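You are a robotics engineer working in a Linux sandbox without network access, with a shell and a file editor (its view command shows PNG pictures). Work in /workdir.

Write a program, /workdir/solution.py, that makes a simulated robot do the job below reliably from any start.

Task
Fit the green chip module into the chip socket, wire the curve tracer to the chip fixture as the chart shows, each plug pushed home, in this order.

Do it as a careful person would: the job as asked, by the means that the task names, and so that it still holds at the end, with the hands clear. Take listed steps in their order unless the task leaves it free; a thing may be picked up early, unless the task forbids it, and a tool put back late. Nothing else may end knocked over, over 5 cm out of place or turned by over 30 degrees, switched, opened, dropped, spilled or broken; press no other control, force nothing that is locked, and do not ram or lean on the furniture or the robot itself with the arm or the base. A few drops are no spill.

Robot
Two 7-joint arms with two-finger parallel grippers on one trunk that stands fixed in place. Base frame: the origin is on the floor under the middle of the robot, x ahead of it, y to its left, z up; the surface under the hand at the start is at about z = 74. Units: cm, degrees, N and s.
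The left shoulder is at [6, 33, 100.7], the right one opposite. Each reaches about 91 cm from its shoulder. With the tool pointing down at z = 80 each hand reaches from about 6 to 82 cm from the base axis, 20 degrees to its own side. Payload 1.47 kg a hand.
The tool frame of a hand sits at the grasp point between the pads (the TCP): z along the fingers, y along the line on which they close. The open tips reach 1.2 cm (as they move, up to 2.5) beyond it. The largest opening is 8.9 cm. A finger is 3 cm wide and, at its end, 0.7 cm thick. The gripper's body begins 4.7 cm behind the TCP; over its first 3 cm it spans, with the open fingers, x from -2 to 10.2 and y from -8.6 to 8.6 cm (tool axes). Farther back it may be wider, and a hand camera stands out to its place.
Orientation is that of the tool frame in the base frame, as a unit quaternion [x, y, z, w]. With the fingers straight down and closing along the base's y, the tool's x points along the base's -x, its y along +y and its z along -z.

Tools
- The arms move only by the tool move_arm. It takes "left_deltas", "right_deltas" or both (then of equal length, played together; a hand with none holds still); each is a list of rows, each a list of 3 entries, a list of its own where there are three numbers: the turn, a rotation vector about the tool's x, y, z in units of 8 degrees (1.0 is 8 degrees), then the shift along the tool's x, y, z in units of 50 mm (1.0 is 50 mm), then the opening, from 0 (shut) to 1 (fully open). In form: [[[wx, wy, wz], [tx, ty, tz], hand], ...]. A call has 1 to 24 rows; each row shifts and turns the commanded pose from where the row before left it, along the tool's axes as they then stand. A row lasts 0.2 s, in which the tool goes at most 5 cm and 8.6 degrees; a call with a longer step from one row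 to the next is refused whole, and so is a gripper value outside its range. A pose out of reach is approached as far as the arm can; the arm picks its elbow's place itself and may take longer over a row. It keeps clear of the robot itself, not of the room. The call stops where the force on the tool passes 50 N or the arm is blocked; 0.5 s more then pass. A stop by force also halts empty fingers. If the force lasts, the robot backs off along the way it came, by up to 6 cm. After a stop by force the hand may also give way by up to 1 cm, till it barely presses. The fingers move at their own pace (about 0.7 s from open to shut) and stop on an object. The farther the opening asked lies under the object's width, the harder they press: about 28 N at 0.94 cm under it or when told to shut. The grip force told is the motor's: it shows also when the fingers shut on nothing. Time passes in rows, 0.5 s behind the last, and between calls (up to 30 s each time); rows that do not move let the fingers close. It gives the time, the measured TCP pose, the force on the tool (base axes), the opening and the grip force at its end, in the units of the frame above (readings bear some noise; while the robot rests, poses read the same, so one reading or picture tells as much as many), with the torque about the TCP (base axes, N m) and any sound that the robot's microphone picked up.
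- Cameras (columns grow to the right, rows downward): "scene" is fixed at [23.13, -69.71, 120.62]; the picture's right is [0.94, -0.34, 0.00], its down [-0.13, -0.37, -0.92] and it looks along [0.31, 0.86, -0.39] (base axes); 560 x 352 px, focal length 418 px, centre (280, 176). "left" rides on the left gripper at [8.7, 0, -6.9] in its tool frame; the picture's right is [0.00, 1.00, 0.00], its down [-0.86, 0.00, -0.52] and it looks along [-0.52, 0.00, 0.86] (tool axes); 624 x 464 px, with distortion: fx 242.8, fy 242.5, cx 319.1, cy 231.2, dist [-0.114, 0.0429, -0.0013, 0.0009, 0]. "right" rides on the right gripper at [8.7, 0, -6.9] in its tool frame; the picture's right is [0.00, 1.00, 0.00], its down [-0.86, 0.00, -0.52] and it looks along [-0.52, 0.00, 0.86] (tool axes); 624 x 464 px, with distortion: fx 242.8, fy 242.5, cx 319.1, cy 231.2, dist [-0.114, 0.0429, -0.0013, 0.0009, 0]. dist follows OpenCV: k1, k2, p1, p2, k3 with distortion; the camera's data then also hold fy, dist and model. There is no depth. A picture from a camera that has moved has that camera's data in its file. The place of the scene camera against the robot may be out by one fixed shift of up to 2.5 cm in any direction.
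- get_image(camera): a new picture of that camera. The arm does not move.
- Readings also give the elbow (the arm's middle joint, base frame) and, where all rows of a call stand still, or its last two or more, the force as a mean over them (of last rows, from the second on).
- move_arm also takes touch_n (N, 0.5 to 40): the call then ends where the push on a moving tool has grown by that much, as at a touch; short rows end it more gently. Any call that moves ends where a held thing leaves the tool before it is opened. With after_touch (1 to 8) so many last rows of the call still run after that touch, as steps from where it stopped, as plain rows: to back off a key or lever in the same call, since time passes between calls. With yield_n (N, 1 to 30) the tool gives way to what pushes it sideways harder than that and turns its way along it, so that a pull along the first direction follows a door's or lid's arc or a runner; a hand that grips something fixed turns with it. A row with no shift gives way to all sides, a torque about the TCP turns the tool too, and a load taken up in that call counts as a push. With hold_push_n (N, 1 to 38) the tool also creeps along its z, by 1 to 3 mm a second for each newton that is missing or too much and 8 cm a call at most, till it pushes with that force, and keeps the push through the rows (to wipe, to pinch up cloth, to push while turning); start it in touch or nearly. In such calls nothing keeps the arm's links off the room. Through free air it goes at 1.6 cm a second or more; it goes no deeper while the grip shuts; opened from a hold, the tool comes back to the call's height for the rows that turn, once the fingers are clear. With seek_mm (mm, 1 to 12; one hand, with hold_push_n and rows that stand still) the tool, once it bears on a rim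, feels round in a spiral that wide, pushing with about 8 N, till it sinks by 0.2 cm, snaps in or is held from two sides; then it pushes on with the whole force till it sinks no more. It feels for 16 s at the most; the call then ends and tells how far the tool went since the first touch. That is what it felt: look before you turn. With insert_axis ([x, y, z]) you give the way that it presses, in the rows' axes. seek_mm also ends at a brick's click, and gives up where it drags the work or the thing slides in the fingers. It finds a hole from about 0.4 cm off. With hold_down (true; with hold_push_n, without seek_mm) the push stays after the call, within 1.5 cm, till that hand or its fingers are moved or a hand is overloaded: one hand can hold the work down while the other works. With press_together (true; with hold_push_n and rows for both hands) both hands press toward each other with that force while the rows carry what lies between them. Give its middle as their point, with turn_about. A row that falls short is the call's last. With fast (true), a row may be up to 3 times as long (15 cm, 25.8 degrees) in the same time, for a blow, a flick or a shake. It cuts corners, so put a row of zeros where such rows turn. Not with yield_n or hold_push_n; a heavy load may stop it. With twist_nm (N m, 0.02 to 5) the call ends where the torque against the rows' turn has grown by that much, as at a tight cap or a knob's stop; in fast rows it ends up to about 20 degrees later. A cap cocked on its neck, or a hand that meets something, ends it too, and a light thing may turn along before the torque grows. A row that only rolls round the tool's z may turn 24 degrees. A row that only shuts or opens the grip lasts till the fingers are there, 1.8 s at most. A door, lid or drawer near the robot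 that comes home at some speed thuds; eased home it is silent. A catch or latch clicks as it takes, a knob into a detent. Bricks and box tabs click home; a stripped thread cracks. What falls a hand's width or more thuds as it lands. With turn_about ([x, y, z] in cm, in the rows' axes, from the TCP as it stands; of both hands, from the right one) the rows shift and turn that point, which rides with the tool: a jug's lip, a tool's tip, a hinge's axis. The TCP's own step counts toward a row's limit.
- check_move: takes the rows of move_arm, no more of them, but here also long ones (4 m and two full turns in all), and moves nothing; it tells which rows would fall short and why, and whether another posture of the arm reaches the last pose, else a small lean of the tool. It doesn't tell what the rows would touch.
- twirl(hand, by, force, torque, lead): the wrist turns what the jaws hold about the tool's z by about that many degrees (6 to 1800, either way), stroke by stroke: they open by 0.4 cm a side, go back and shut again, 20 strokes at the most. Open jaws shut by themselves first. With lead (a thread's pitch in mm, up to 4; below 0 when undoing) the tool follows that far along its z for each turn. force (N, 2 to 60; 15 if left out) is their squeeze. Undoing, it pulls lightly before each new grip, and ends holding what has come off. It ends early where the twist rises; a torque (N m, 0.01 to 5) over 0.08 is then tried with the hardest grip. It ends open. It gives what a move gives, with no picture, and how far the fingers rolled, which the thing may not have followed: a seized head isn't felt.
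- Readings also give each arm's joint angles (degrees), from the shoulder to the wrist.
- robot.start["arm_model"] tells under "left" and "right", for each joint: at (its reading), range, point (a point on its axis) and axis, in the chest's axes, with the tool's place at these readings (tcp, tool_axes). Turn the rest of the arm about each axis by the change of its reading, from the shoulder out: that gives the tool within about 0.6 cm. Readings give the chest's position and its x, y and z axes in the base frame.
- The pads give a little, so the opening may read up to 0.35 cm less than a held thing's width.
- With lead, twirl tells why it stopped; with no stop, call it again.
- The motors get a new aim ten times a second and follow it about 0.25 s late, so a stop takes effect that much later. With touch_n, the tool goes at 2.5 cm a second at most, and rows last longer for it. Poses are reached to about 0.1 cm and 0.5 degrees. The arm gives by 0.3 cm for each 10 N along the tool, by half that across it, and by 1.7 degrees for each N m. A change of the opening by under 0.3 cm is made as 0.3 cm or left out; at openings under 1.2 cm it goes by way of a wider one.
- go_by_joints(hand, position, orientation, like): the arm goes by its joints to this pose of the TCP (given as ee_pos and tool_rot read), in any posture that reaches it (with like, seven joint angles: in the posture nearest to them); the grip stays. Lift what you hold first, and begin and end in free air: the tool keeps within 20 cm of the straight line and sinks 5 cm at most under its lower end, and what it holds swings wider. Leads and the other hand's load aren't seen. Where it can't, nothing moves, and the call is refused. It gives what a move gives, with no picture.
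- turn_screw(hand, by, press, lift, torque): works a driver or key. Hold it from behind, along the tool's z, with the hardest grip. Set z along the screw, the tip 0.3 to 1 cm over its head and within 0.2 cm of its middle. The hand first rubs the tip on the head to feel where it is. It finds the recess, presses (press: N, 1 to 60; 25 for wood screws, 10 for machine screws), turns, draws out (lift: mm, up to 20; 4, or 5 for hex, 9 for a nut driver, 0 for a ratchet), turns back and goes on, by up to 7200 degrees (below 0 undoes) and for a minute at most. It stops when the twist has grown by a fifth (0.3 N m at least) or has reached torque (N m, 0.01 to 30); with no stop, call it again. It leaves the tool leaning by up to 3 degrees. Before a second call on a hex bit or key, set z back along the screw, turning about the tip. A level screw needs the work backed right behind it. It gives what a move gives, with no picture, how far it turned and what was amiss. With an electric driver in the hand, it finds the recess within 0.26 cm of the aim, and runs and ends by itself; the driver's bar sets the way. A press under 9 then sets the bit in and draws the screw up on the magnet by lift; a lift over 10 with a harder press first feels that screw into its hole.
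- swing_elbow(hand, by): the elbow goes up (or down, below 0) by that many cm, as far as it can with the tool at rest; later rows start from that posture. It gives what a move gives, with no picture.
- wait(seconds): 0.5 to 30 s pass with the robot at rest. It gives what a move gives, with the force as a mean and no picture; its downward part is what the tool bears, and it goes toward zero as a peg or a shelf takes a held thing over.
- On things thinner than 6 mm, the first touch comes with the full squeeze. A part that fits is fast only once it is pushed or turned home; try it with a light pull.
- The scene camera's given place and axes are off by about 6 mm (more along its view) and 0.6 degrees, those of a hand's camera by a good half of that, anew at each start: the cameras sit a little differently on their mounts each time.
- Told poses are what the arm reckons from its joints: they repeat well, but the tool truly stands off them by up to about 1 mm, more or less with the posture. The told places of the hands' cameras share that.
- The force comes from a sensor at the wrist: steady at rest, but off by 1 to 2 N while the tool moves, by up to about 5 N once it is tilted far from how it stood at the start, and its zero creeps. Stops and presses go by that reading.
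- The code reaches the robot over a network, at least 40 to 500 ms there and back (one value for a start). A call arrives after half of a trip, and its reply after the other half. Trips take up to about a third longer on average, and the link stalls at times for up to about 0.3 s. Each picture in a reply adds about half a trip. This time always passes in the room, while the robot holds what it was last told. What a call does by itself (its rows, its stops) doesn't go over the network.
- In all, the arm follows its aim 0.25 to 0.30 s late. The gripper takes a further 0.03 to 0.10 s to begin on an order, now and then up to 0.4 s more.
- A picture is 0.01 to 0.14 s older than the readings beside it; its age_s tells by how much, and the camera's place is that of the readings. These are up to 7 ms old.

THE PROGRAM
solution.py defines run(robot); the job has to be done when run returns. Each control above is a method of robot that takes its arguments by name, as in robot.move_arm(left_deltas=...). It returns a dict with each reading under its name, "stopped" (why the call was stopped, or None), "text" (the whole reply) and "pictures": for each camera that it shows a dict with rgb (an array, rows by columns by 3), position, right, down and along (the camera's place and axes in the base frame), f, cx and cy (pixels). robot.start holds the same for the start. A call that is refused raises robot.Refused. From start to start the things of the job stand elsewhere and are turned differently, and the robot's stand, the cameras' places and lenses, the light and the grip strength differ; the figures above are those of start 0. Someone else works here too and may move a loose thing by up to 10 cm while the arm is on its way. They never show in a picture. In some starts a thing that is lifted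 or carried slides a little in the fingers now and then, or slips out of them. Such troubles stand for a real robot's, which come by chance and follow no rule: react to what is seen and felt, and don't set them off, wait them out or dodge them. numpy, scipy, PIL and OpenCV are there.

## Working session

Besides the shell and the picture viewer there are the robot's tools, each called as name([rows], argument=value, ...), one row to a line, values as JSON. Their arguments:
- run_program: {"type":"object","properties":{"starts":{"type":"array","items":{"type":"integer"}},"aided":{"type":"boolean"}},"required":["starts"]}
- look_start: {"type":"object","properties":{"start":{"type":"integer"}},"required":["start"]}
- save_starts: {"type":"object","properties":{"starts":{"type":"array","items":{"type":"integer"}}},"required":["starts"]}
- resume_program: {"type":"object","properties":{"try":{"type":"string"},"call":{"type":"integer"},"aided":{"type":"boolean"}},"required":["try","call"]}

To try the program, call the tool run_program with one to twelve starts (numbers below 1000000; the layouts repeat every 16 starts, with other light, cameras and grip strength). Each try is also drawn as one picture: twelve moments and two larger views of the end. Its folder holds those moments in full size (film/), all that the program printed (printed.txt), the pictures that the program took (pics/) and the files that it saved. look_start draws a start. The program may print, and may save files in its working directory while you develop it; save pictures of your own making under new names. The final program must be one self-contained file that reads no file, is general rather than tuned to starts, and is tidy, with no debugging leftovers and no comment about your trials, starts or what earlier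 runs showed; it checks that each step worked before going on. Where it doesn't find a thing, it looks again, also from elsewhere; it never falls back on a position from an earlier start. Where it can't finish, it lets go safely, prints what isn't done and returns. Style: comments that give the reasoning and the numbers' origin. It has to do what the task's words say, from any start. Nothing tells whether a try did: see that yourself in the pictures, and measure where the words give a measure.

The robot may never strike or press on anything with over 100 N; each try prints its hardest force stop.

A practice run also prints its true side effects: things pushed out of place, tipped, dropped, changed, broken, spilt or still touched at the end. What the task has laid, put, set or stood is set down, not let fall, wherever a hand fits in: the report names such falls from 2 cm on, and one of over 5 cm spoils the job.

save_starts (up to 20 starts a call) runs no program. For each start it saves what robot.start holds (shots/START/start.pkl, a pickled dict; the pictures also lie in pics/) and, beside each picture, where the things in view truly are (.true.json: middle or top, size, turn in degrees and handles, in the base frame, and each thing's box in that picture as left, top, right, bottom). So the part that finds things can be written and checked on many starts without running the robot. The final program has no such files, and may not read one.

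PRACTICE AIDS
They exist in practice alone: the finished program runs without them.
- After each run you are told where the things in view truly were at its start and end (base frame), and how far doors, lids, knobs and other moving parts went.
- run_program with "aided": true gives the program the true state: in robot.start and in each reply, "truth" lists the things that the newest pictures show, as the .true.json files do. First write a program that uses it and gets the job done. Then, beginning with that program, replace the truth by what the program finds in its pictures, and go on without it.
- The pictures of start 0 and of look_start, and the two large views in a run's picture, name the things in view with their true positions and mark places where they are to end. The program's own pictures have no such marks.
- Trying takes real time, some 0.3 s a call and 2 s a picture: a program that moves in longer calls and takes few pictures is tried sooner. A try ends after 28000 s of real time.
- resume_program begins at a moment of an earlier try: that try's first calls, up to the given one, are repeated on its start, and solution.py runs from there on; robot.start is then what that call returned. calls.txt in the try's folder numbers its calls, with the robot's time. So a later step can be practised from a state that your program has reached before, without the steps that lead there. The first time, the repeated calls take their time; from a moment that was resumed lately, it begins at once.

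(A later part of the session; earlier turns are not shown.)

run_program(starts=[208,214,216,219,212,222,218,209,213,217,211,220])

```text
start 208: the program ran to its end; ended at 824 s after 473 calls; force stops 0; side effects: none; picture: runs/044_start208/film.png
truly, at the start (base frame, cm): green chip module middle [64.9, -23.2, 74.9], turned -63.0 degrees; chip socket top [62.2, -0.3, 82.2], turned -86.0 degrees; blue test lead middle [36.0, 7.6, 74.2]; blue test plug middle [36.1, 34.6, 74.6], turned 0.0 degrees; blue test plug middle [35.8, -19.5, 74.6], turned 179.0 degrees; red test lead middle [41.4, 22.1, 74.2]; red test plug middle [39.4, 49.1, 74.6], turned -176.0 degrees; red test plug middle [43.6, -4.8, 74.6], turned 5.0 degrees; green test lead middle [56.0, 22.0, 74.2]; green test plug middle [57.9, 48.4, 74.6], turned 178.0 degrees; green test plug middle [53.4, -4.0, 74.6], turned 14.0 degrees; black test lead middle [51.6, 10.0, 74.2]; black test plug middle [51.8, 37.0, 74.6], turned 168.0 degrees; black test plug middle [51.7, -17.1, 74.6], turned 19.0 degrees; yellow test lead middle [55.4, 15.0, 74.3]; yellow test plug middle [55.2, 42.1, 74.6], turned 177.0 degrees
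truly, at the end (base frame, cm): green chip module middle [62.2, -0.3, 83.1], turned 94.0 degrees; chip socket top [62.2, -0.3, 82.2], turned -86.0 degrees; blue test lead middle [46.0, 9.3, 75.9]; blue test plug middle [58.9, 24.3, 78.2], turned -63.0 degrees; blue test plug middle [57.6, -5.6, 78.2], turned 102.0 degrees; red test lead middle [45.6, 22.6, 75.6]; red test plug middle [59.1, 36.9, 78.2], turned -83.0 degrees; red test plug middle [56.6, 7.6, 78.2], turned -87.0 degrees; green test lead middle [50.1, 8.6, 75.5]; green test plug middle [58.9, 28.5, 78.2], turned 84.0 degrees; green test plug middle [58.1, -12.2, 78.2], turned -87.0 degrees; black test lead middle [46.2, 6.2, 75.6]; black test plug middle [58.9, 20.1, 78.2], turned -89.0 degrees; black test plug middle [57.4, -2.3, 78.2], turned -86.0 degrees; yellow test lead middle [47.6, 15.8, 75.7]; yellow test plug middle [58.9, 32.7, 78.2], turned -89.0 degrees
Chart: red to jack 2, yellow to jack 3, green to jack 8, blue to jack 6, black to jack 5
Done.

start 214: the program ran to its end; ended at 829 s after 468 calls; force stops 0; side effects: none; picture: runs/044_start214/film.png
truly, at the start (base frame, cm): green chip module middle [59.2, -18.3, 74.9], turned 72.0 degrees; chip socket top [62.3, -0.6, 82.2], turned -94.0 degrees; blue test lead middle [36.4, 2.2, 74.2]; blue test plug middle [36.5, 29.2, 74.6], turned 0.0 degrees; blue test plug middle [36.2, -24.9, 74.6], turned 179.0 degrees; red test lead middle [39.9, 10.2, 74.3]; red test plug middle [42.9, 37.0, 74.6], turned -25.0 degrees; red test plug middle [38.4, -16.8, 74.6], turned 177.0 degrees; green test lead middle [43.0, 20.3, 74.2]; green test plug middle [39.9, 47.2, 74.6], turned -177.0 degrees; green test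 plug middle [46.2, -6.5, 74.6], turned 12.0 degrees; black test lead middle [51.9, 4.9, 74.2]; black test plug middle [52.6, 31.8, 74.6], turned 129.0 degrees; black test plug middle [51.4, -22.1, 74.6], turned 177.0 degrees; yellow test lead middle [49.2, 11.7, 74.3]; yellow test plug middle [49.2, 38.3, 74.6], turned 4.0 degrees
truly, at the end (base frame, cm): green chip module middle [62.4, -0.7, 83.1], turned 86.0 degrees; chip socket top [62.3, -0.6, 82.2], turned -94.0 degrees; blue test lead middle [45.5, 10.4, 76.0]; blue test plug middle [59.0, 24.3, 78.2], turned 87.0 degrees; blue test plug middle [57.0, -5.2, 78.2], turned -95.0 degrees; red test lead middle [45.9, 22.4, 75.8]; red test plug middle [59.0, 36.9, 78.2], turned 89.0 degrees; red test plug middle [57.9, 7.9, 78.2], turned -99.0 degrees; green test lead middle [48.3, 9.0, 76.4]; green test plug middle [58.9, 28.5, 78.2], turned 89.0 degrees; green test plug middle [56.6, -11.8, 78.2], turned 88.0 degrees; black test lead middle [45.9, 6.3, 75.7]; black test plug middle [58.9, 20.1, 78.2], turned -87.0 degrees; black test plug middle [57.2, -1.9, 78.2], turned 85.0 degrees; yellow test lead middle [45.8, 17.6, 75.6]; yellow test plug middle [58.9, 32.7, 78.2], turned -89.0 degrees
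Chart: red to jack 2, yellow to jack 3, green to jack 8, blue to jack 6, black to jack 5
Done.

start 216: the program ran to its end; ended at 914 s after 535 calls; force stops 0; side effects: none; picture: runs/044_start216/film.png
truly, at the start (base frame, cm): green chip module middle [46.5, -37.1, 74.9], turned -67.0 degrees; chip socket top [67.0, -11.2, 82.2], turned -93.0 degrees; blue test lead middle [51.9, 13.2, 74.3]; blue test plug middle [55.2, 40.0, 74.6], turned -5.0 degrees; blue test plug middle [47.1, -13.4, 74.6], turned 171.0 degrees; red test lead middle [45.1, 14.1, 74.2]; red test plug middle [44.5, 41.1, 74.6], turned -179.0 degrees; red test plug middle [45.8, -12.9, 74.6], turned 0.0 degrees; green test lead middle [48.7, 3.6, 74.2]; green test plug middle [46.4, 30.6, 74.6], turned -177.0 degrees; green test plug middle [50.9, -23.3, 74.6], turned 8.0 degrees; black test lead middle [54.0, -5.4, 74.2]; black test plug middle [53.9, 21.6, 74.6], turned 170.0 degrees; black test plug middle [54.2, -32.5, 74.6], turned 53.0 degrees; yellow test lead middle [59.2, -0.5, 74.2]; yellow test plug middle [58.8, 26.5, 74.6], turned 5.0 degrees
truly, at the end (base frame, cm): green chip module middle [66.9, -11.2, 83.1], turned 88.0 degrees; chip socket top [67.0, -11.2, 82.2], turned -93.0 degrees; blue test lead middle [51.7, 2.2, 76.1]; blue test plug middle [63.9, 14.3, 78.2], turned -87.0 degrees; blue test plug middle [61.8, -15.9, 78.2], turned -93.0 degrees; red test lead middle [50.8, 13.9, 75.8]; red test plug middle [63.9, 26.9, 78.2], turned 89.0 degrees; red test plug middle [62.4, -2.7, 78.2], turned 89.0 degrees; green test lead middle [53.3, -1.6, 76.7]; green test plug middle [63.9, 18.5, 78.2], turned -89.0 degrees; green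 test plug middle [61.5, -22.5, 78.2], turned -94.0 degrees; black test lead middle [49.7, -1.9, 75.7]; black test plug middle [64.0, 10.1, 78.2], turned -88.0 degrees; black test plug middle [61.9, -12.6, 78.2], turned -93.0 degrees; yellow test lead middle [50.9, 7.3, 75.5]; yellow test plug middle [63.9, 22.7, 78.2], turned -88.0 degrees
Chart: red to jack 2, yellow to jack 3, green to jack 8, blue to jack 6, black to jack 5
Done.

start 219: the program ran to its end; ended at 793 s after 488 calls; force stops 0; side effects: none; picture: runs/044_start219/film.png
truly, at the start (base frame, cm): green chip module middle [55.9, -37.5, 74.9], turned -163.0 degrees; chip socket top [67.7, -11.0, 82.2], turned -87.0 degrees; blue test lead middle [43.5, -1.1, 74.2]; blue test plug middle [43.8, 25.9, 74.6], turned 0.0 degrees; blue test plug middle [43.1, -28.2, 74.6], turned 179.0 degrees; red test lead middle [48.0, 7.7, 74.2]; red test plug middle [47.6, 34.7, 74.6], turned -180.0 degrees; red test plug middle [48.5, -19.4, 74.6], turned 2.0 degrees; green test lead middle [51.3, 14.4, 74.2]; green test plug middle [50.6, 41.4, 74.6], turned -180.0 degrees; green test plug middle [52.1, -12.7, 74.6], turned 4.0 degrees; black test lead middle [55.1, -1.7, 74.2]; black test plug middle [54.6, 25.3, 74.6], turned 175.0 degrees; black test plug middle [55.6, -28.8, 74.6], turned 41.0 degrees; yellow test lead middle [62.6, 14.8, 74.2]; yellow test plug middle [65.2, 41.7, 74.6], turned -1.0 degrees
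truly, at the end (base frame, cm): green chip module middle [67.6, -11.0, 83.1], turned -87.0 degrees; chip socket top [67.7, -11.0, 82.2], turned -87.0 degrees; blue test lead middle [51.2, -0.8, 76.0]; blue test plug middle [63.9, 14.3, 78.2], turned -89.0 degrees; blue test plug middle [62.9, -16.2, 78.2], turned -88.0 degrees; red test lead middle [51.1, 10.9, 75.5]; red test plug middle [63.9, 26.9, 78.2], turned -87.0 degrees; red test plug middle [62.2, -3.0, 78.2], turned 108.0 degrees; green test lead middle [54.7, -1.8, 76.9]; green test plug middle [64.0, 18.5, 78.2], turned -88.0 degrees; green test plug middle [63.3, -22.8, 78.2], turned -88.0 degrees; black test lead middle [50.8, -3.1, 75.8]; black test plug middle [64.0, 10.1, 78.2], turned 88.0 degrees; black test plug middle [62.8, -12.9, 78.2], turned 105.0 degrees; yellow test lead middle [52.6, 9.5, 75.5]; yellow test plug middle [63.9, 22.7, 78.2], turned -91.0 degrees
Chart: red to jack 2, yellow to jack 3, green to jack 8, blue to jack 6, black to jack 5
Done.

start 212: the program ran to its end; ended at 823 s after 483 calls; force stops 0; side effects: none; picture: runs/044_start212/film.png
truly, at the start (base frame, cm): green chip module middle [72.5, -33.8, 74.9], turned 0.0 degrees; chip socket top [68.9, -11.5, 82.2], turned -90.0 degrees; blue test lead middle [42.8, 10.6, 74.2]; blue test plug middle [42.9, 37.7, 74.6], turned 0.0 degrees; blue test plug middle [42.5, -16.4, 74.6], turned 179.0 degrees; red test lead middle [49.3, -9.1, 74.3]; red test plug middle [49.1, 17.8, 74.6], turned 178.0 degrees; red test plug middle [49.0, -36.0, 74.6], turned 1.0 degrees; green test lead middle [51.2, 3.2, 74.3]; green test plug middle [50.8, 29.9, 74.6], turned 179.0 degrees; green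 test plug middle [49.8, -23.6, 74.6], turned -4.0 degrees; black test lead middle [55.3, -2.1, 74.2]; black test plug middle [57.2, 24.9, 74.6], turned 169.0 degrees; black test plug middle [53.4, -29.1, 74.6], turned 38.0 degrees; yellow test lead middle [59.8, 5.9, 74.2]; yellow test plug middle [58.8, 32.9, 74.6], turned 6.0 degrees
truly, at the end (base frame, cm): green chip module middle [69.1, -11.6, 83.1], turned 91.0 degrees; chip socket top [69.1, -11.6, 82.2], turned -89.0 degrees; blue test lead middle [51.8, -1.4, 76.0]; blue test plug middle [63.9, 14.3, 78.2], turned -89.0 degrees; blue test plug middle [64.2, -16.6, 78.2], turned -90.0 degrees; red test lead middle [55.1, 6.8, 76.7]; red test plug middle [63.9, 26.9, 78.2], turned -85.0 degrees; red test plug middle [64.0, -3.4, 78.2], turned -89.0 degrees; green test lead middle [55.5, -1.4, 76.6]; green test plug middle [64.0, 18.5, 78.2], turned 87.0 degrees; green test plug middle [64.2, -23.1, 78.2], turned -92.0 degrees; black test lead middle [51.3, -2.8, 75.6]; black test plug middle [63.9, 10.1, 78.2], turned -88.0 degrees; black test plug middle [64.1, -13.3, 78.2], turned -90.0 degrees; yellow test lead middle [52.0, 7.1, 75.3]; yellow test plug middle [64.0, 22.7, 78.2], turned -89.0 degrees
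Chart: red to jack 2, yellow to jack 3, green to jack 8, blue to jack 6, black to jack 5
Done.

start 222: the program ran to its end; ended at 986 s after 528 calls; force stops 0; side effects: none; picture: runs/044_start222/film.png
truly, at the start (base frame, cm): green chip module middle [36.3, -11.9, 74.9], turned -76.0 degrees; chip socket top [61.9, 4.2, 82.3], turned -89.0 degrees; blue test lead middle [42.0, 31.1, 74.3]; blue test plug middle [46.8, 57.6, 74.6], turned -9.0 degrees; blue test plug middle [37.4, 4.5, 74.6], turned 169.0 degrees; red test lead middle [42.0, 11.1, 74.2]; red test plug middle [40.6, 38.0, 74.6], turned 12.0 degrees; red test plug middle [41.1, -15.9, 74.6], turned 178.0 degrees; green test lead middle [51.5, 8.1, 74.2]; green test plug middle [48.0, 34.9, 74.6], turned -174.0 degrees; green test plug middle [55.0, -18.8, 74.6], turned 10.0 degrees; black test lead middle [47.4, 21.3, 74.2]; black test plug middle [46.8, 48.3, 74.6], turned 171.0 degrees; black test plug middle [47.9, -5.7, 74.6], turned 55.0 degrees; yellow test lead middle [61.6, 11.2, 74.2]; yellow test plug middle [57.2, 37.8, 74.6], turned 10.0 degrees
truly, at the end (base frame, cm): green chip module middle [61.9, 4.2, 83.1], turned 91.0 degrees; chip socket top [61.9, 4.2, 82.2], turned -89.0 degrees; blue test lead middle [46.1, 15.9, 76.0]; blue test plug middle [59.0, 29.3, 78.2], turned 84.0 degrees; blue test plug middle [56.9, -0.8, 78.2], turned -89.0 degrees; red test lead middle [45.7, 27.3, 75.7]; red test plug middle [59.0, 41.9, 78.2], turned 90.0 degrees; red test plug middle [56.7, 12.4, 78.2], turned -94.0 degrees; green test lead middle [49.7, 14.0, 75.5]; green test plug middle [59.0, 33.5, 78.2], turned 89.0 degrees; green test plug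 middle [57.2, -7.4, 78.2], turned -91.0 degrees; black test lead middle [45.1, 15.3, 75.7]; black test plug middle [59.0, 25.1, 78.2], turned 89.0 degrees; black test plug middle [56.9, 2.5, 78.2], turned -90.0 degrees; yellow test lead middle [46.9, 21.2, 75.5]; yellow test plug middle [58.9, 37.7, 78.2], turned 90.0 degrees
Chart: red to jack 2, yellow to jack 3, green to jack 8, blue to jack 6, black to jack 5
Done.

start 218: the program ran to its end; ended at 793 s after 485 calls; force stops 0; side effects: none; picture: runs/044_start218/film.png
truly, at the start (base frame, cm): green chip module middle [58.7, -25.3, 74.9], turned -64.0 degrees; chip socket top [68.0, -2.0, 82.2], turned -87.0 degrees; blue test lead middle [43.0, 11.8, 74.2]; blue test plug middle [43.7, 38.8, 74.6], turned -1.0 degrees; blue test plug middle [42.1, -15.3, 74.6], turned 178.0 degrees; red test lead middle [46.5, 22.5, 74.2]; red test plug middle [47.4, 49.6, 74.6], turned 178.0 degrees; red test plug middle [45.9, -4.5, 74.6], turned -1.0 degrees; green test lead middle [48.4, 10.2, 74.2]; green test plug middle [50.6, 37.1, 74.6], turned 175.0 degrees; green test plug middle [46.4, -16.8, 74.6], turned -2.0 degrees; black test lead middle [61.1, 2.2, 74.2]; black test plug middle [55.2, 27.8, 74.6], turned 2.0 degrees; black test plug middle [65.9, -24.1, 74.6], turned -169.0 degrees; yellow test lead middle [57.3, 18.9, 74.3]; yellow test plug middle [56.9, 45.7, 74.6], turned -178.0 degrees
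truly, at the end (base frame, cm): green chip module middle [68.1, -2.0, 83.1], turned 92.0 degrees; chip socket top [68.2, -2.0, 82.2], turned -88.0 degrees; blue test lead middle [51.6, 8.8, 75.8]; blue test plug middle [63.9, 24.3, 78.2], turned 77.0 degrees; blue test plug middle [63.4, -7.1, 78.2], turned -89.0 degrees; red test lead middle [51.4, 21.8, 75.6]; red test plug middle [63.9, 36.9, 78.2], turned 89.0 degrees; red test plug middle [62.9, 6.1, 78.2], turned 94.0 degrees; green test lead middle [55.3, 7.8, 76.5]; green test plug middle [64.0, 28.5, 78.2], turned 89.0 degrees; green test plug middle [63.6, -13.6, 78.2], turned -90.0 degrees; black test lead middle [52.6, 5.8, 75.7]; black test plug middle [64.0, 20.1, 78.2], turned -86.0 degrees; black test plug middle [63.3, -3.8, 78.2], turned -88.0 degrees; yellow test lead middle [52.7, 18.5, 75.6]; yellow test plug middle [63.9, 32.7, 78.2], turned 90.0 degrees
Chart: red to jack 2, yellow to jack 3, green to jack 8, blue to jack 6, black to jack 5
Done.

start 209: the program ran to its end; ended at 821 s after 502 calls; force stops 0; side effects: none; picture: runs/044_start209/film.png
truly, at the start (base frame, cm): green chip module middle [45.3, -36.5, 74.9], turned 54.0 degrees; chip socket top [57.3, -10.0, 82.2], turned -92.0 degrees; blue test lead middle [37.7, 13.0, 74.3]; blue test plug middle [35.1, 39.8, 74.6], turned 11.0 degrees; blue test plug middle [39.9, -14.0, 74.6], turned -165.0 degrees; red test lead middle [33.0, 4.5, 74.2]; red test plug middle [34.8, 31.5, 74.6], turned 179.0 degrees; red test plug middle [30.7, -22.4, 74.6], turned -4.0 degrees; green test lead middle [40.0, -2.7, 74.2]; green test plug middle [41.8, 24.3, 74.6], turned 175.0 degrees; green test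 plug middle [38.3, -29.7, 74.6], turned -2.0 degrees; black test lead middle [48.9, -8.1, 74.2]; black test plug middle [45.7, 18.8, 74.6], turned 165.0 degrees; black test plug middle [52.4, -34.9, 74.6], turned 147.0 degrees; yellow test lead middle [49.1, 12.9, 74.2]; yellow test plug middle [47.7, 39.9, 74.6], turned 5.0 degrees
truly, at the end (base frame, cm): green chip module middle [59.3, -10.2, 83.1], turned 90.0 degrees; chip socket top [59.4, -10.1, 82.2], turned -90.0 degrees; blue test lead middle [41.9, 0.8, 76.0]; blue test plug middle [54.0, 14.3, 78.2], turned -89.0 degrees; blue test plug middle [54.4, -15.0, 78.2], turned -92.0 degrees; red test lead middle [41.7, 12.2, 75.8]; red test plug middle [54.0, 26.9, 78.2], turned 88.0 degrees; red test plug middle [54.5, -1.9, 78.2], turned -91.0 degrees; green test lead middle [44.5, -1.5, 76.4]; green test plug middle [53.9, 18.5, 78.2], turned -88.0 degrees; green test plug middle [54.3, -21.6, 78.2], turned -91.0 degrees; black test lead middle [41.4, -3.3, 75.8]; black test plug middle [53.9, 10.1, 78.2], turned 88.0 degrees; black test plug middle [54.4, -11.8, 78.2], turned 106.0 degrees; yellow test lead middle [41.9, 8.0, 75.7]; yellow test plug middle [53.9, 22.7, 78.2], turned 69.0 degrees
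Chart: red to jack 2, yellow to jack 3, green to jack 8, blue to jack 6, black to jack 5
Done.

start 213: the program ran to its end; ended at 843 s after 518 calls; force stops 0; side effects: none; picture: runs/044_start213/film.png
truly, at the start (base frame, cm): green chip module middle [43.6, -23.3, 74.9], turned 41.0 degrees; chip socket top [56.5, 2.8, 82.2], turned -92.0 degrees; blue test lead middle [38.0, 28.1, 74.2]; blue test plug middle [43.2, 54.6, 74.6], turned -11.0 degrees; blue test plug middle [32.7, 1.6, 74.6], turned 168.0 degrees; red test lead middle [33.7, 15.1, 74.2]; red test plug middle [36.5, 42.0, 74.6], turned 174.0 degrees; red test plug middle [31.1, -11.8, 74.6], turned -5.0 degrees; green test lead middle [45.3, 8.5, 74.3]; green test plug middle [41.8, 34.9, 74.6], turned 176.0 degrees; green test plug middle [49.3, -18.1, 74.6], turned 8.0 degrees; black test lead middle [43.4, 17.3, 74.2]; black test plug middle [46.0, 44.1, 74.6], turned 170.0 degrees; black test plug middle [41.0, -9.6, 74.6], turned 31.0 degrees; yellow test lead middle [51.8, 26.1, 74.2]; yellow test plug middle [54.6, 53.0, 74.6], turned 2.0 degrees
truly, at the end (base frame, cm): green chip module middle [56.5, 2.7, 83.1], turned 89.0 degrees; chip socket top [56.6, 2.7, 82.2], turned -91.0 degrees; blue test lead middle [40.9, 15.0, 75.9]; blue test plug middle [54.0, 29.3, 78.2], turned 89.0 degrees; blue test plug middle [51.4, -2.1, 78.2], turned -92.0 degrees; red test lead middle [40.7, 26.6, 75.7]; red test plug middle [53.9, 41.9, 78.2], turned -77.0 degrees; red test plug middle [51.8, 11.1, 78.2], turned -92.0 degrees; green test lead middle [44.6, 13.3, 75.7]; green test plug middle [54.0, 33.5, 78.2], turned 89.0 degrees; green test plug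 middle [51.3, -8.7, 78.2], turned -103.0 degrees; black test lead middle [40.8, 13.0, 75.7]; black test plug middle [54.0, 25.1, 78.2], turned -88.0 degrees; black test plug middle [51.5, 1.2, 78.2], turned -91.0 degrees; yellow test lead middle [42.4, 20.9, 76.0]; yellow test plug middle [53.9, 37.7, 78.2], turned -84.0 degrees
Chart: red to jack 2, yellow to jack 3, green to jack 8, blue to jack 6, black to jack 5
Done.

start 217: the program ran to its end; ended at 884 s after 475 calls; force stops 0; side effects: none; picture: runs/044_start217/film.png
truly, at the start (base frame, cm): green chip module middle [47.4, -39.4, 74.9], turned 44.0 degrees; chip socket top [56.9, -12.3, 82.2], turned -88.0 degrees; blue test lead middle [34.1, 3.1, 74.2]; blue test plug middle [33.7, 30.2, 74.6], turned 1.0 degrees; blue test plug middle [34.4, -23.9, 74.6], turned -179.0 degrees; red test lead middle [40.0, 10.6, 74.2]; red test plug middle [45.1, 37.1, 74.6], turned 169.0 degrees; red test plug middle [35.1, -15.6, 74.6], turned -2.0 degrees; green test lead middle [39.6, 4.5, 74.3]; green test plug middle [38.4, 31.4, 74.6], turned -178.0 degrees; green test plug middle [40.3, -22.5, 74.6], turned 2.0 degrees; black test lead middle [45.1, -1.6, 74.2]; black test plug middle [44.3, 25.5, 74.6], turned 172.0 degrees; black test plug middle [45.9, -28.6, 74.6], turned 54.0 degrees; yellow test lead middle [50.8, 3.1, 74.2]; yellow test plug middle [51.3, 30.1, 74.6], turned 3.0 degrees
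truly, at the end (base frame, cm): green chip module middle [56.9, -12.3, 83.1], turned 92.0 degrees; chip socket top [57.0, -12.3, 82.2], turned -88.0 degrees; blue test lead middle [41.0, -1.3, 75.8]; blue test plug middle [53.9, 14.3, 78.2], turned -89.0 degrees; blue test plug middle [52.1, -17.4, 78.2], turned -89.0 degrees; red test lead middle [40.9, 11.7, 75.7]; red test plug middle [53.9, 26.9, 78.2], turned 89.0 degrees; red test plug middle [51.6, -4.2, 78.2], turned 94.0 degrees; green test lead middle [44.9, -2.5, 76.7]; green test plug middle [53.9, 18.5, 78.2], turned 90.0 degrees; green test plug middle [52.4, -24.0, 78.2], turned 93.0 degrees; black test lead middle [41.1, -4.1, 75.5]; black test plug middle [53.9, 10.1, 78.2], turned 88.0 degrees; black test plug middle [52.0, -14.1, 78.2], turned 166.0 degrees; yellow test lead middle [42.9, 5.9, 75.4]; yellow test plug middle [53.9, 22.7, 78.2], turned 90.0 degrees
Chart: red to jack 2, yellow to jack 3, green to jack 8, blue to jack 6, black to jack 5
Done.

start 211: the program ran to its end; ended at 892 s after 554 calls; force stops 0; side effects: none; picture: runs/044_start211/film.png
truly, at the start (base frame, cm): green chip module middle [60.3, -32.2, 74.9], turned 6.0 degrees; chip socket top [62.0, -14.6, 82.3], turned -92.0 degrees; blue test lead middle [38.1, 6.7, 74.2]; blue test plug middle [37.0, 33.8, 74.6], turned 3.0 degrees; blue test plug middle [39.1, -20.3, 74.6], turned -178.0 degrees; red test lead middle [50.9, 7.2, 74.3]; red test plug middle [47.9, 33.5, 74.6], turned -5.0 degrees; red test plug middle [53.0, -19.2, 74.6], turned 179.0 degrees; green test lead middle [49.8, -10.1, 74.3]; green test plug middle [45.5, 15.8, 74.6], turned -7.0 degrees; green test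 plug middle [54.3, -36.5, 74.6], turned -170.0 degrees; black test lead middle [50.3, -1.8, 74.2]; black test plug middle [51.7, 25.1, 74.6], turned -174.0 degrees; black test plug middle [48.5, -28.8, 74.6], turned 4.0 degrees; yellow test lead middle [60.0, -14.0, 74.2]; yellow test plug middle [56.5, 12.9, 74.6], turned 52.0 degrees
truly, at the end (base frame, cm): green chip module middle [62.0, -14.6, 83.1], turned 88.0 degrees; chip socket top [62.0, -14.6, 82.2], turned -92.0 degrees; blue test lead middle [45.4, -3.9, 75.9]; blue test plug middle [58.9, 9.3, 78.2], turned -89.0 degrees; blue test plug middle [56.9, -19.4, 78.2], turned -93.0 degrees; red test lead middle [45.8, 7.5, 75.6]; red test plug middle [58.9, 21.9, 78.2], turned -89.0 degrees; red test plug middle [57.2, -6.2, 78.2], turned -92.0 degrees; green test lead middle [48.3, -5.9, 75.6]; green test plug middle [59.0, 13.5, 78.2], turned -85.0 degrees; green test plug middle [56.7, -26.0, 78.2], turned -95.0 degrees; black test lead middle [45.7, -4.8, 75.6]; black test plug middle [59.0, 5.1, 78.2], turned 87.0 degrees; black test plug middle [57.0, -16.1, 78.2], turned 96.0 degrees; yellow test lead middle [45.3, 3.7, 75.9]; yellow test plug middle [58.9, 17.7, 78.2], turned 89.0 degrees
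Chart: red to jack 2, yellow to jack 3, green to jack 8, blue to jack 6, black to jack 5
Done.

start 220: the program ran to its end; ended at 764 s after 509 calls; force stops 0; side effects: none; picture: runs/044_start220/film.png
truly, at the start (base frame, cm): green chip module middle [51.3, -20.0, 74.9], turned 8.0 degrees; chip socket top [52.8, -1.5, 82.2], turned -88.0 degrees; blue test lead middle [31.1, 26.5, 74.2]; blue test plug middle [31.0, 53.3, 74.6], turned -3.0 degrees; blue test plug middle [29.0, -0.1, 74.6], turned 172.0 degrees; red test lead middle [28.3, 9.0, 74.3]; red test plug middle [32.4, 35.4, 74.7], turned -20.0 degrees; red test plug middle [26.7, -17.9, 74.6], turned 174.0 degrees; green test lead middle [41.6, 3.2, 74.3]; green test plug middle [41.4, 29.6, 74.6], turned 172.0 degrees; green test plug middle [40.3, -23.3, 74.6], turned 3.0 degrees; black test lead middle [36.1, 16.9, 74.3]; black test plug middle [32.3, 43.4, 74.6], turned 13.0 degrees; black test plug middle [41.8, -9.0, 74.6], turned -167.0 degrees; yellow test lead middle [41.0, 12.6, 74.2]; yellow test plug middle [44.2, 39.3, 74.6], turned -3.0 degrees
truly, at the end (base frame, cm): green chip module middle [52.7, -1.5, 83.1], turned 92.0 degrees; chip socket top [52.8, -1.5, 82.2], turned -88.0 degrees; blue test lead middle [36.4, 9.5, 76.0]; blue test plug middle [49.0, 24.3, 78.2], turned -87.0 degrees; blue test plug middle [48.0, -6.6, 78.2], turned -91.0 degrees; red test lead middle [36.1, 21.8, 75.7]; red test plug middle [48.9, 36.9, 78.2], turned 89.0 degrees; red test plug middle [47.5, 6.6, 78.2], turned -97.0 degrees; green test lead middle [40.3, 7.8, 75.7]; green test plug middle [48.9, 28.5, 78.2], turned 28.0 degrees; green test plug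 middle [48.1, -13.2, 78.2], turned -89.0 degrees; black test lead middle [35.7, 10.1, 76.0]; black test plug middle [48.9, 20.1, 78.2], turned 89.0 degrees; black test plug middle [47.8, -3.3, 78.2], turned -89.0 degrees; yellow test lead middle [36.8, 16.3, 75.4]; yellow test plug middle [49.0, 32.7, 78.2], turned -87.0 degrees
Chart: red to jack 2, yellow to jack 3, green to jack 8, blue to jack 6, black to jack 5
Done.
```

```bash
cd /workdir; cmp solution.py runs/044_start220/solution.py && cmp solution.py runs/039_start185/solution.py && echo "final file = the one that ran both batches"; python3 - <<'E'
import cv2,numpy as np
S=[208,214,216,219,212,222,218,209,213,217,211,220]; T=[]
for s in S:
    im=cv2.imread(f'runs/044_start{s}/film.png')[770:860,925:1135]
    im=cv2.resize(im,None,fx=3,fy=3,interpolation=cv2.INTER_CUBIC); cv2.putText(im,str(s),(4,22),0,0.8,(0,0,0),2); T.append(im)
cv2.imwrite('v/ends.png',np.vstack([np.hstack(T[i:i+2]) for i in range(0,12,2)]))
E
```

```text
final file = the one that ran both batches
```

View /workdir/v/ends.png

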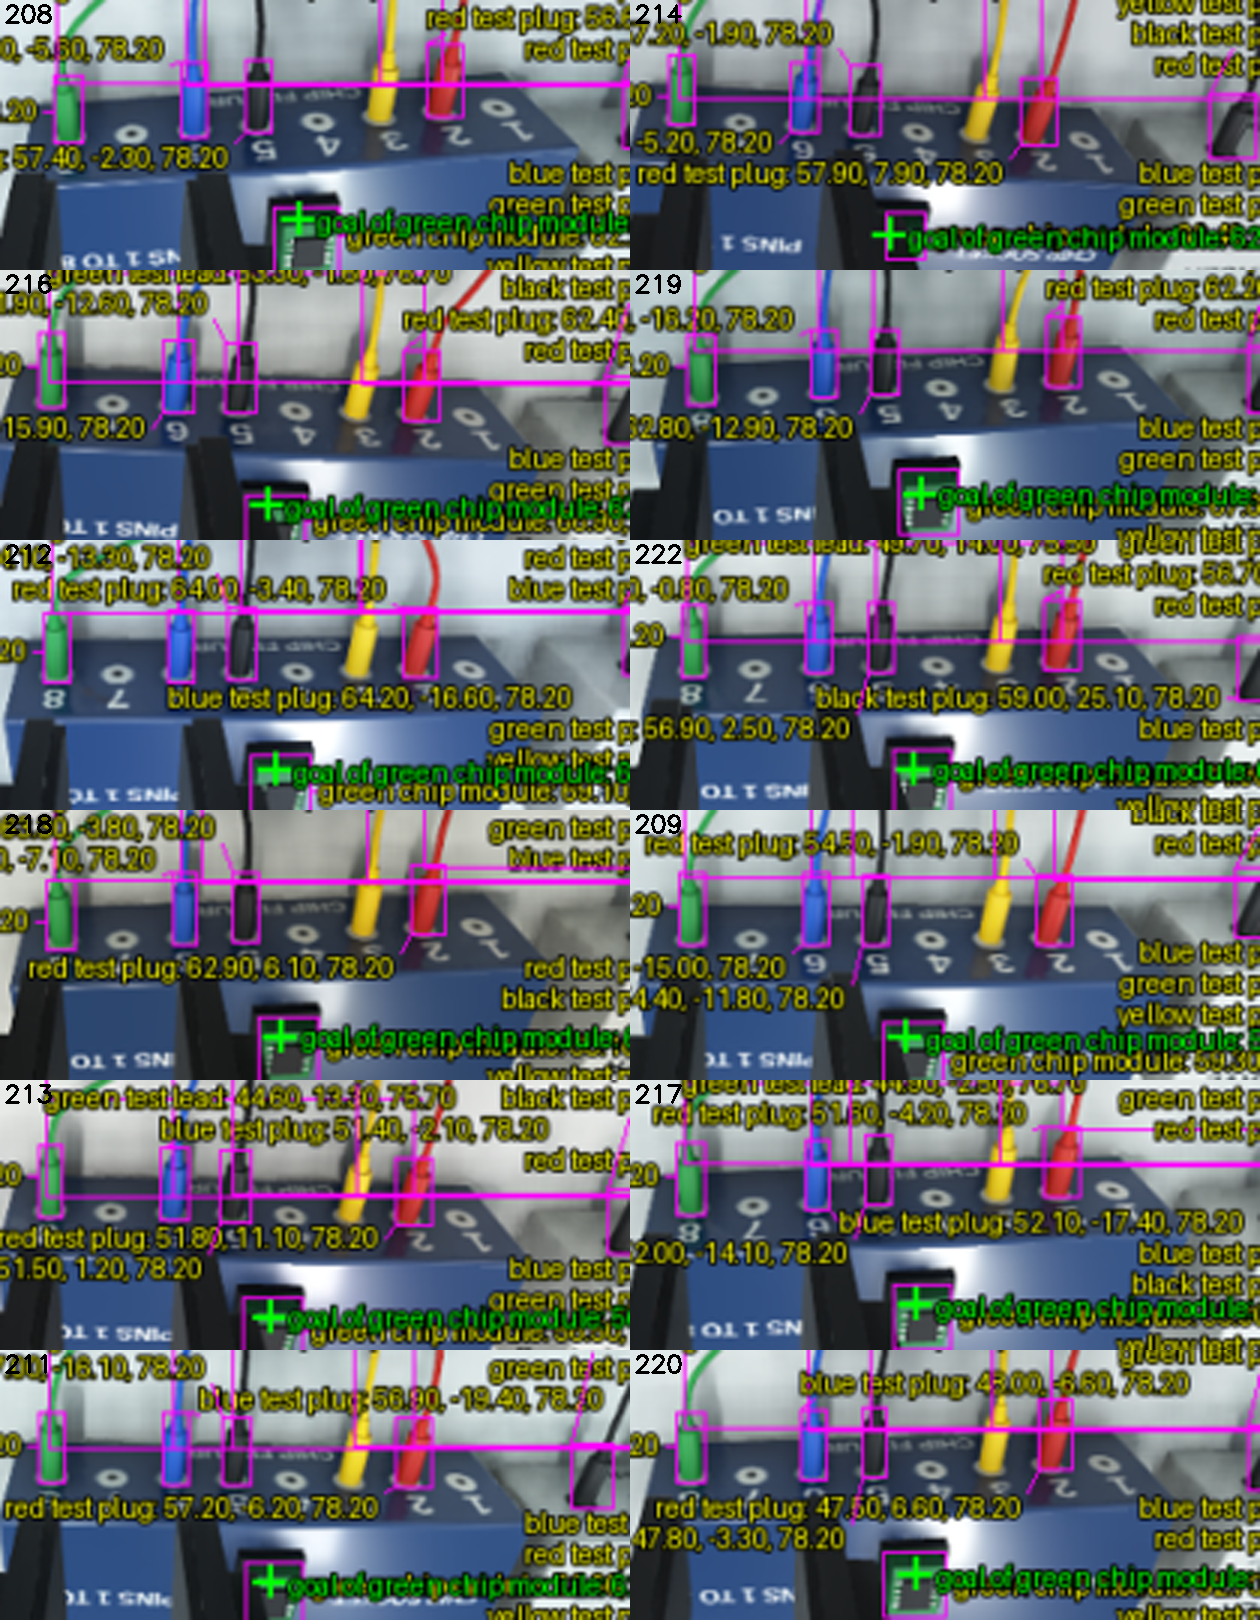

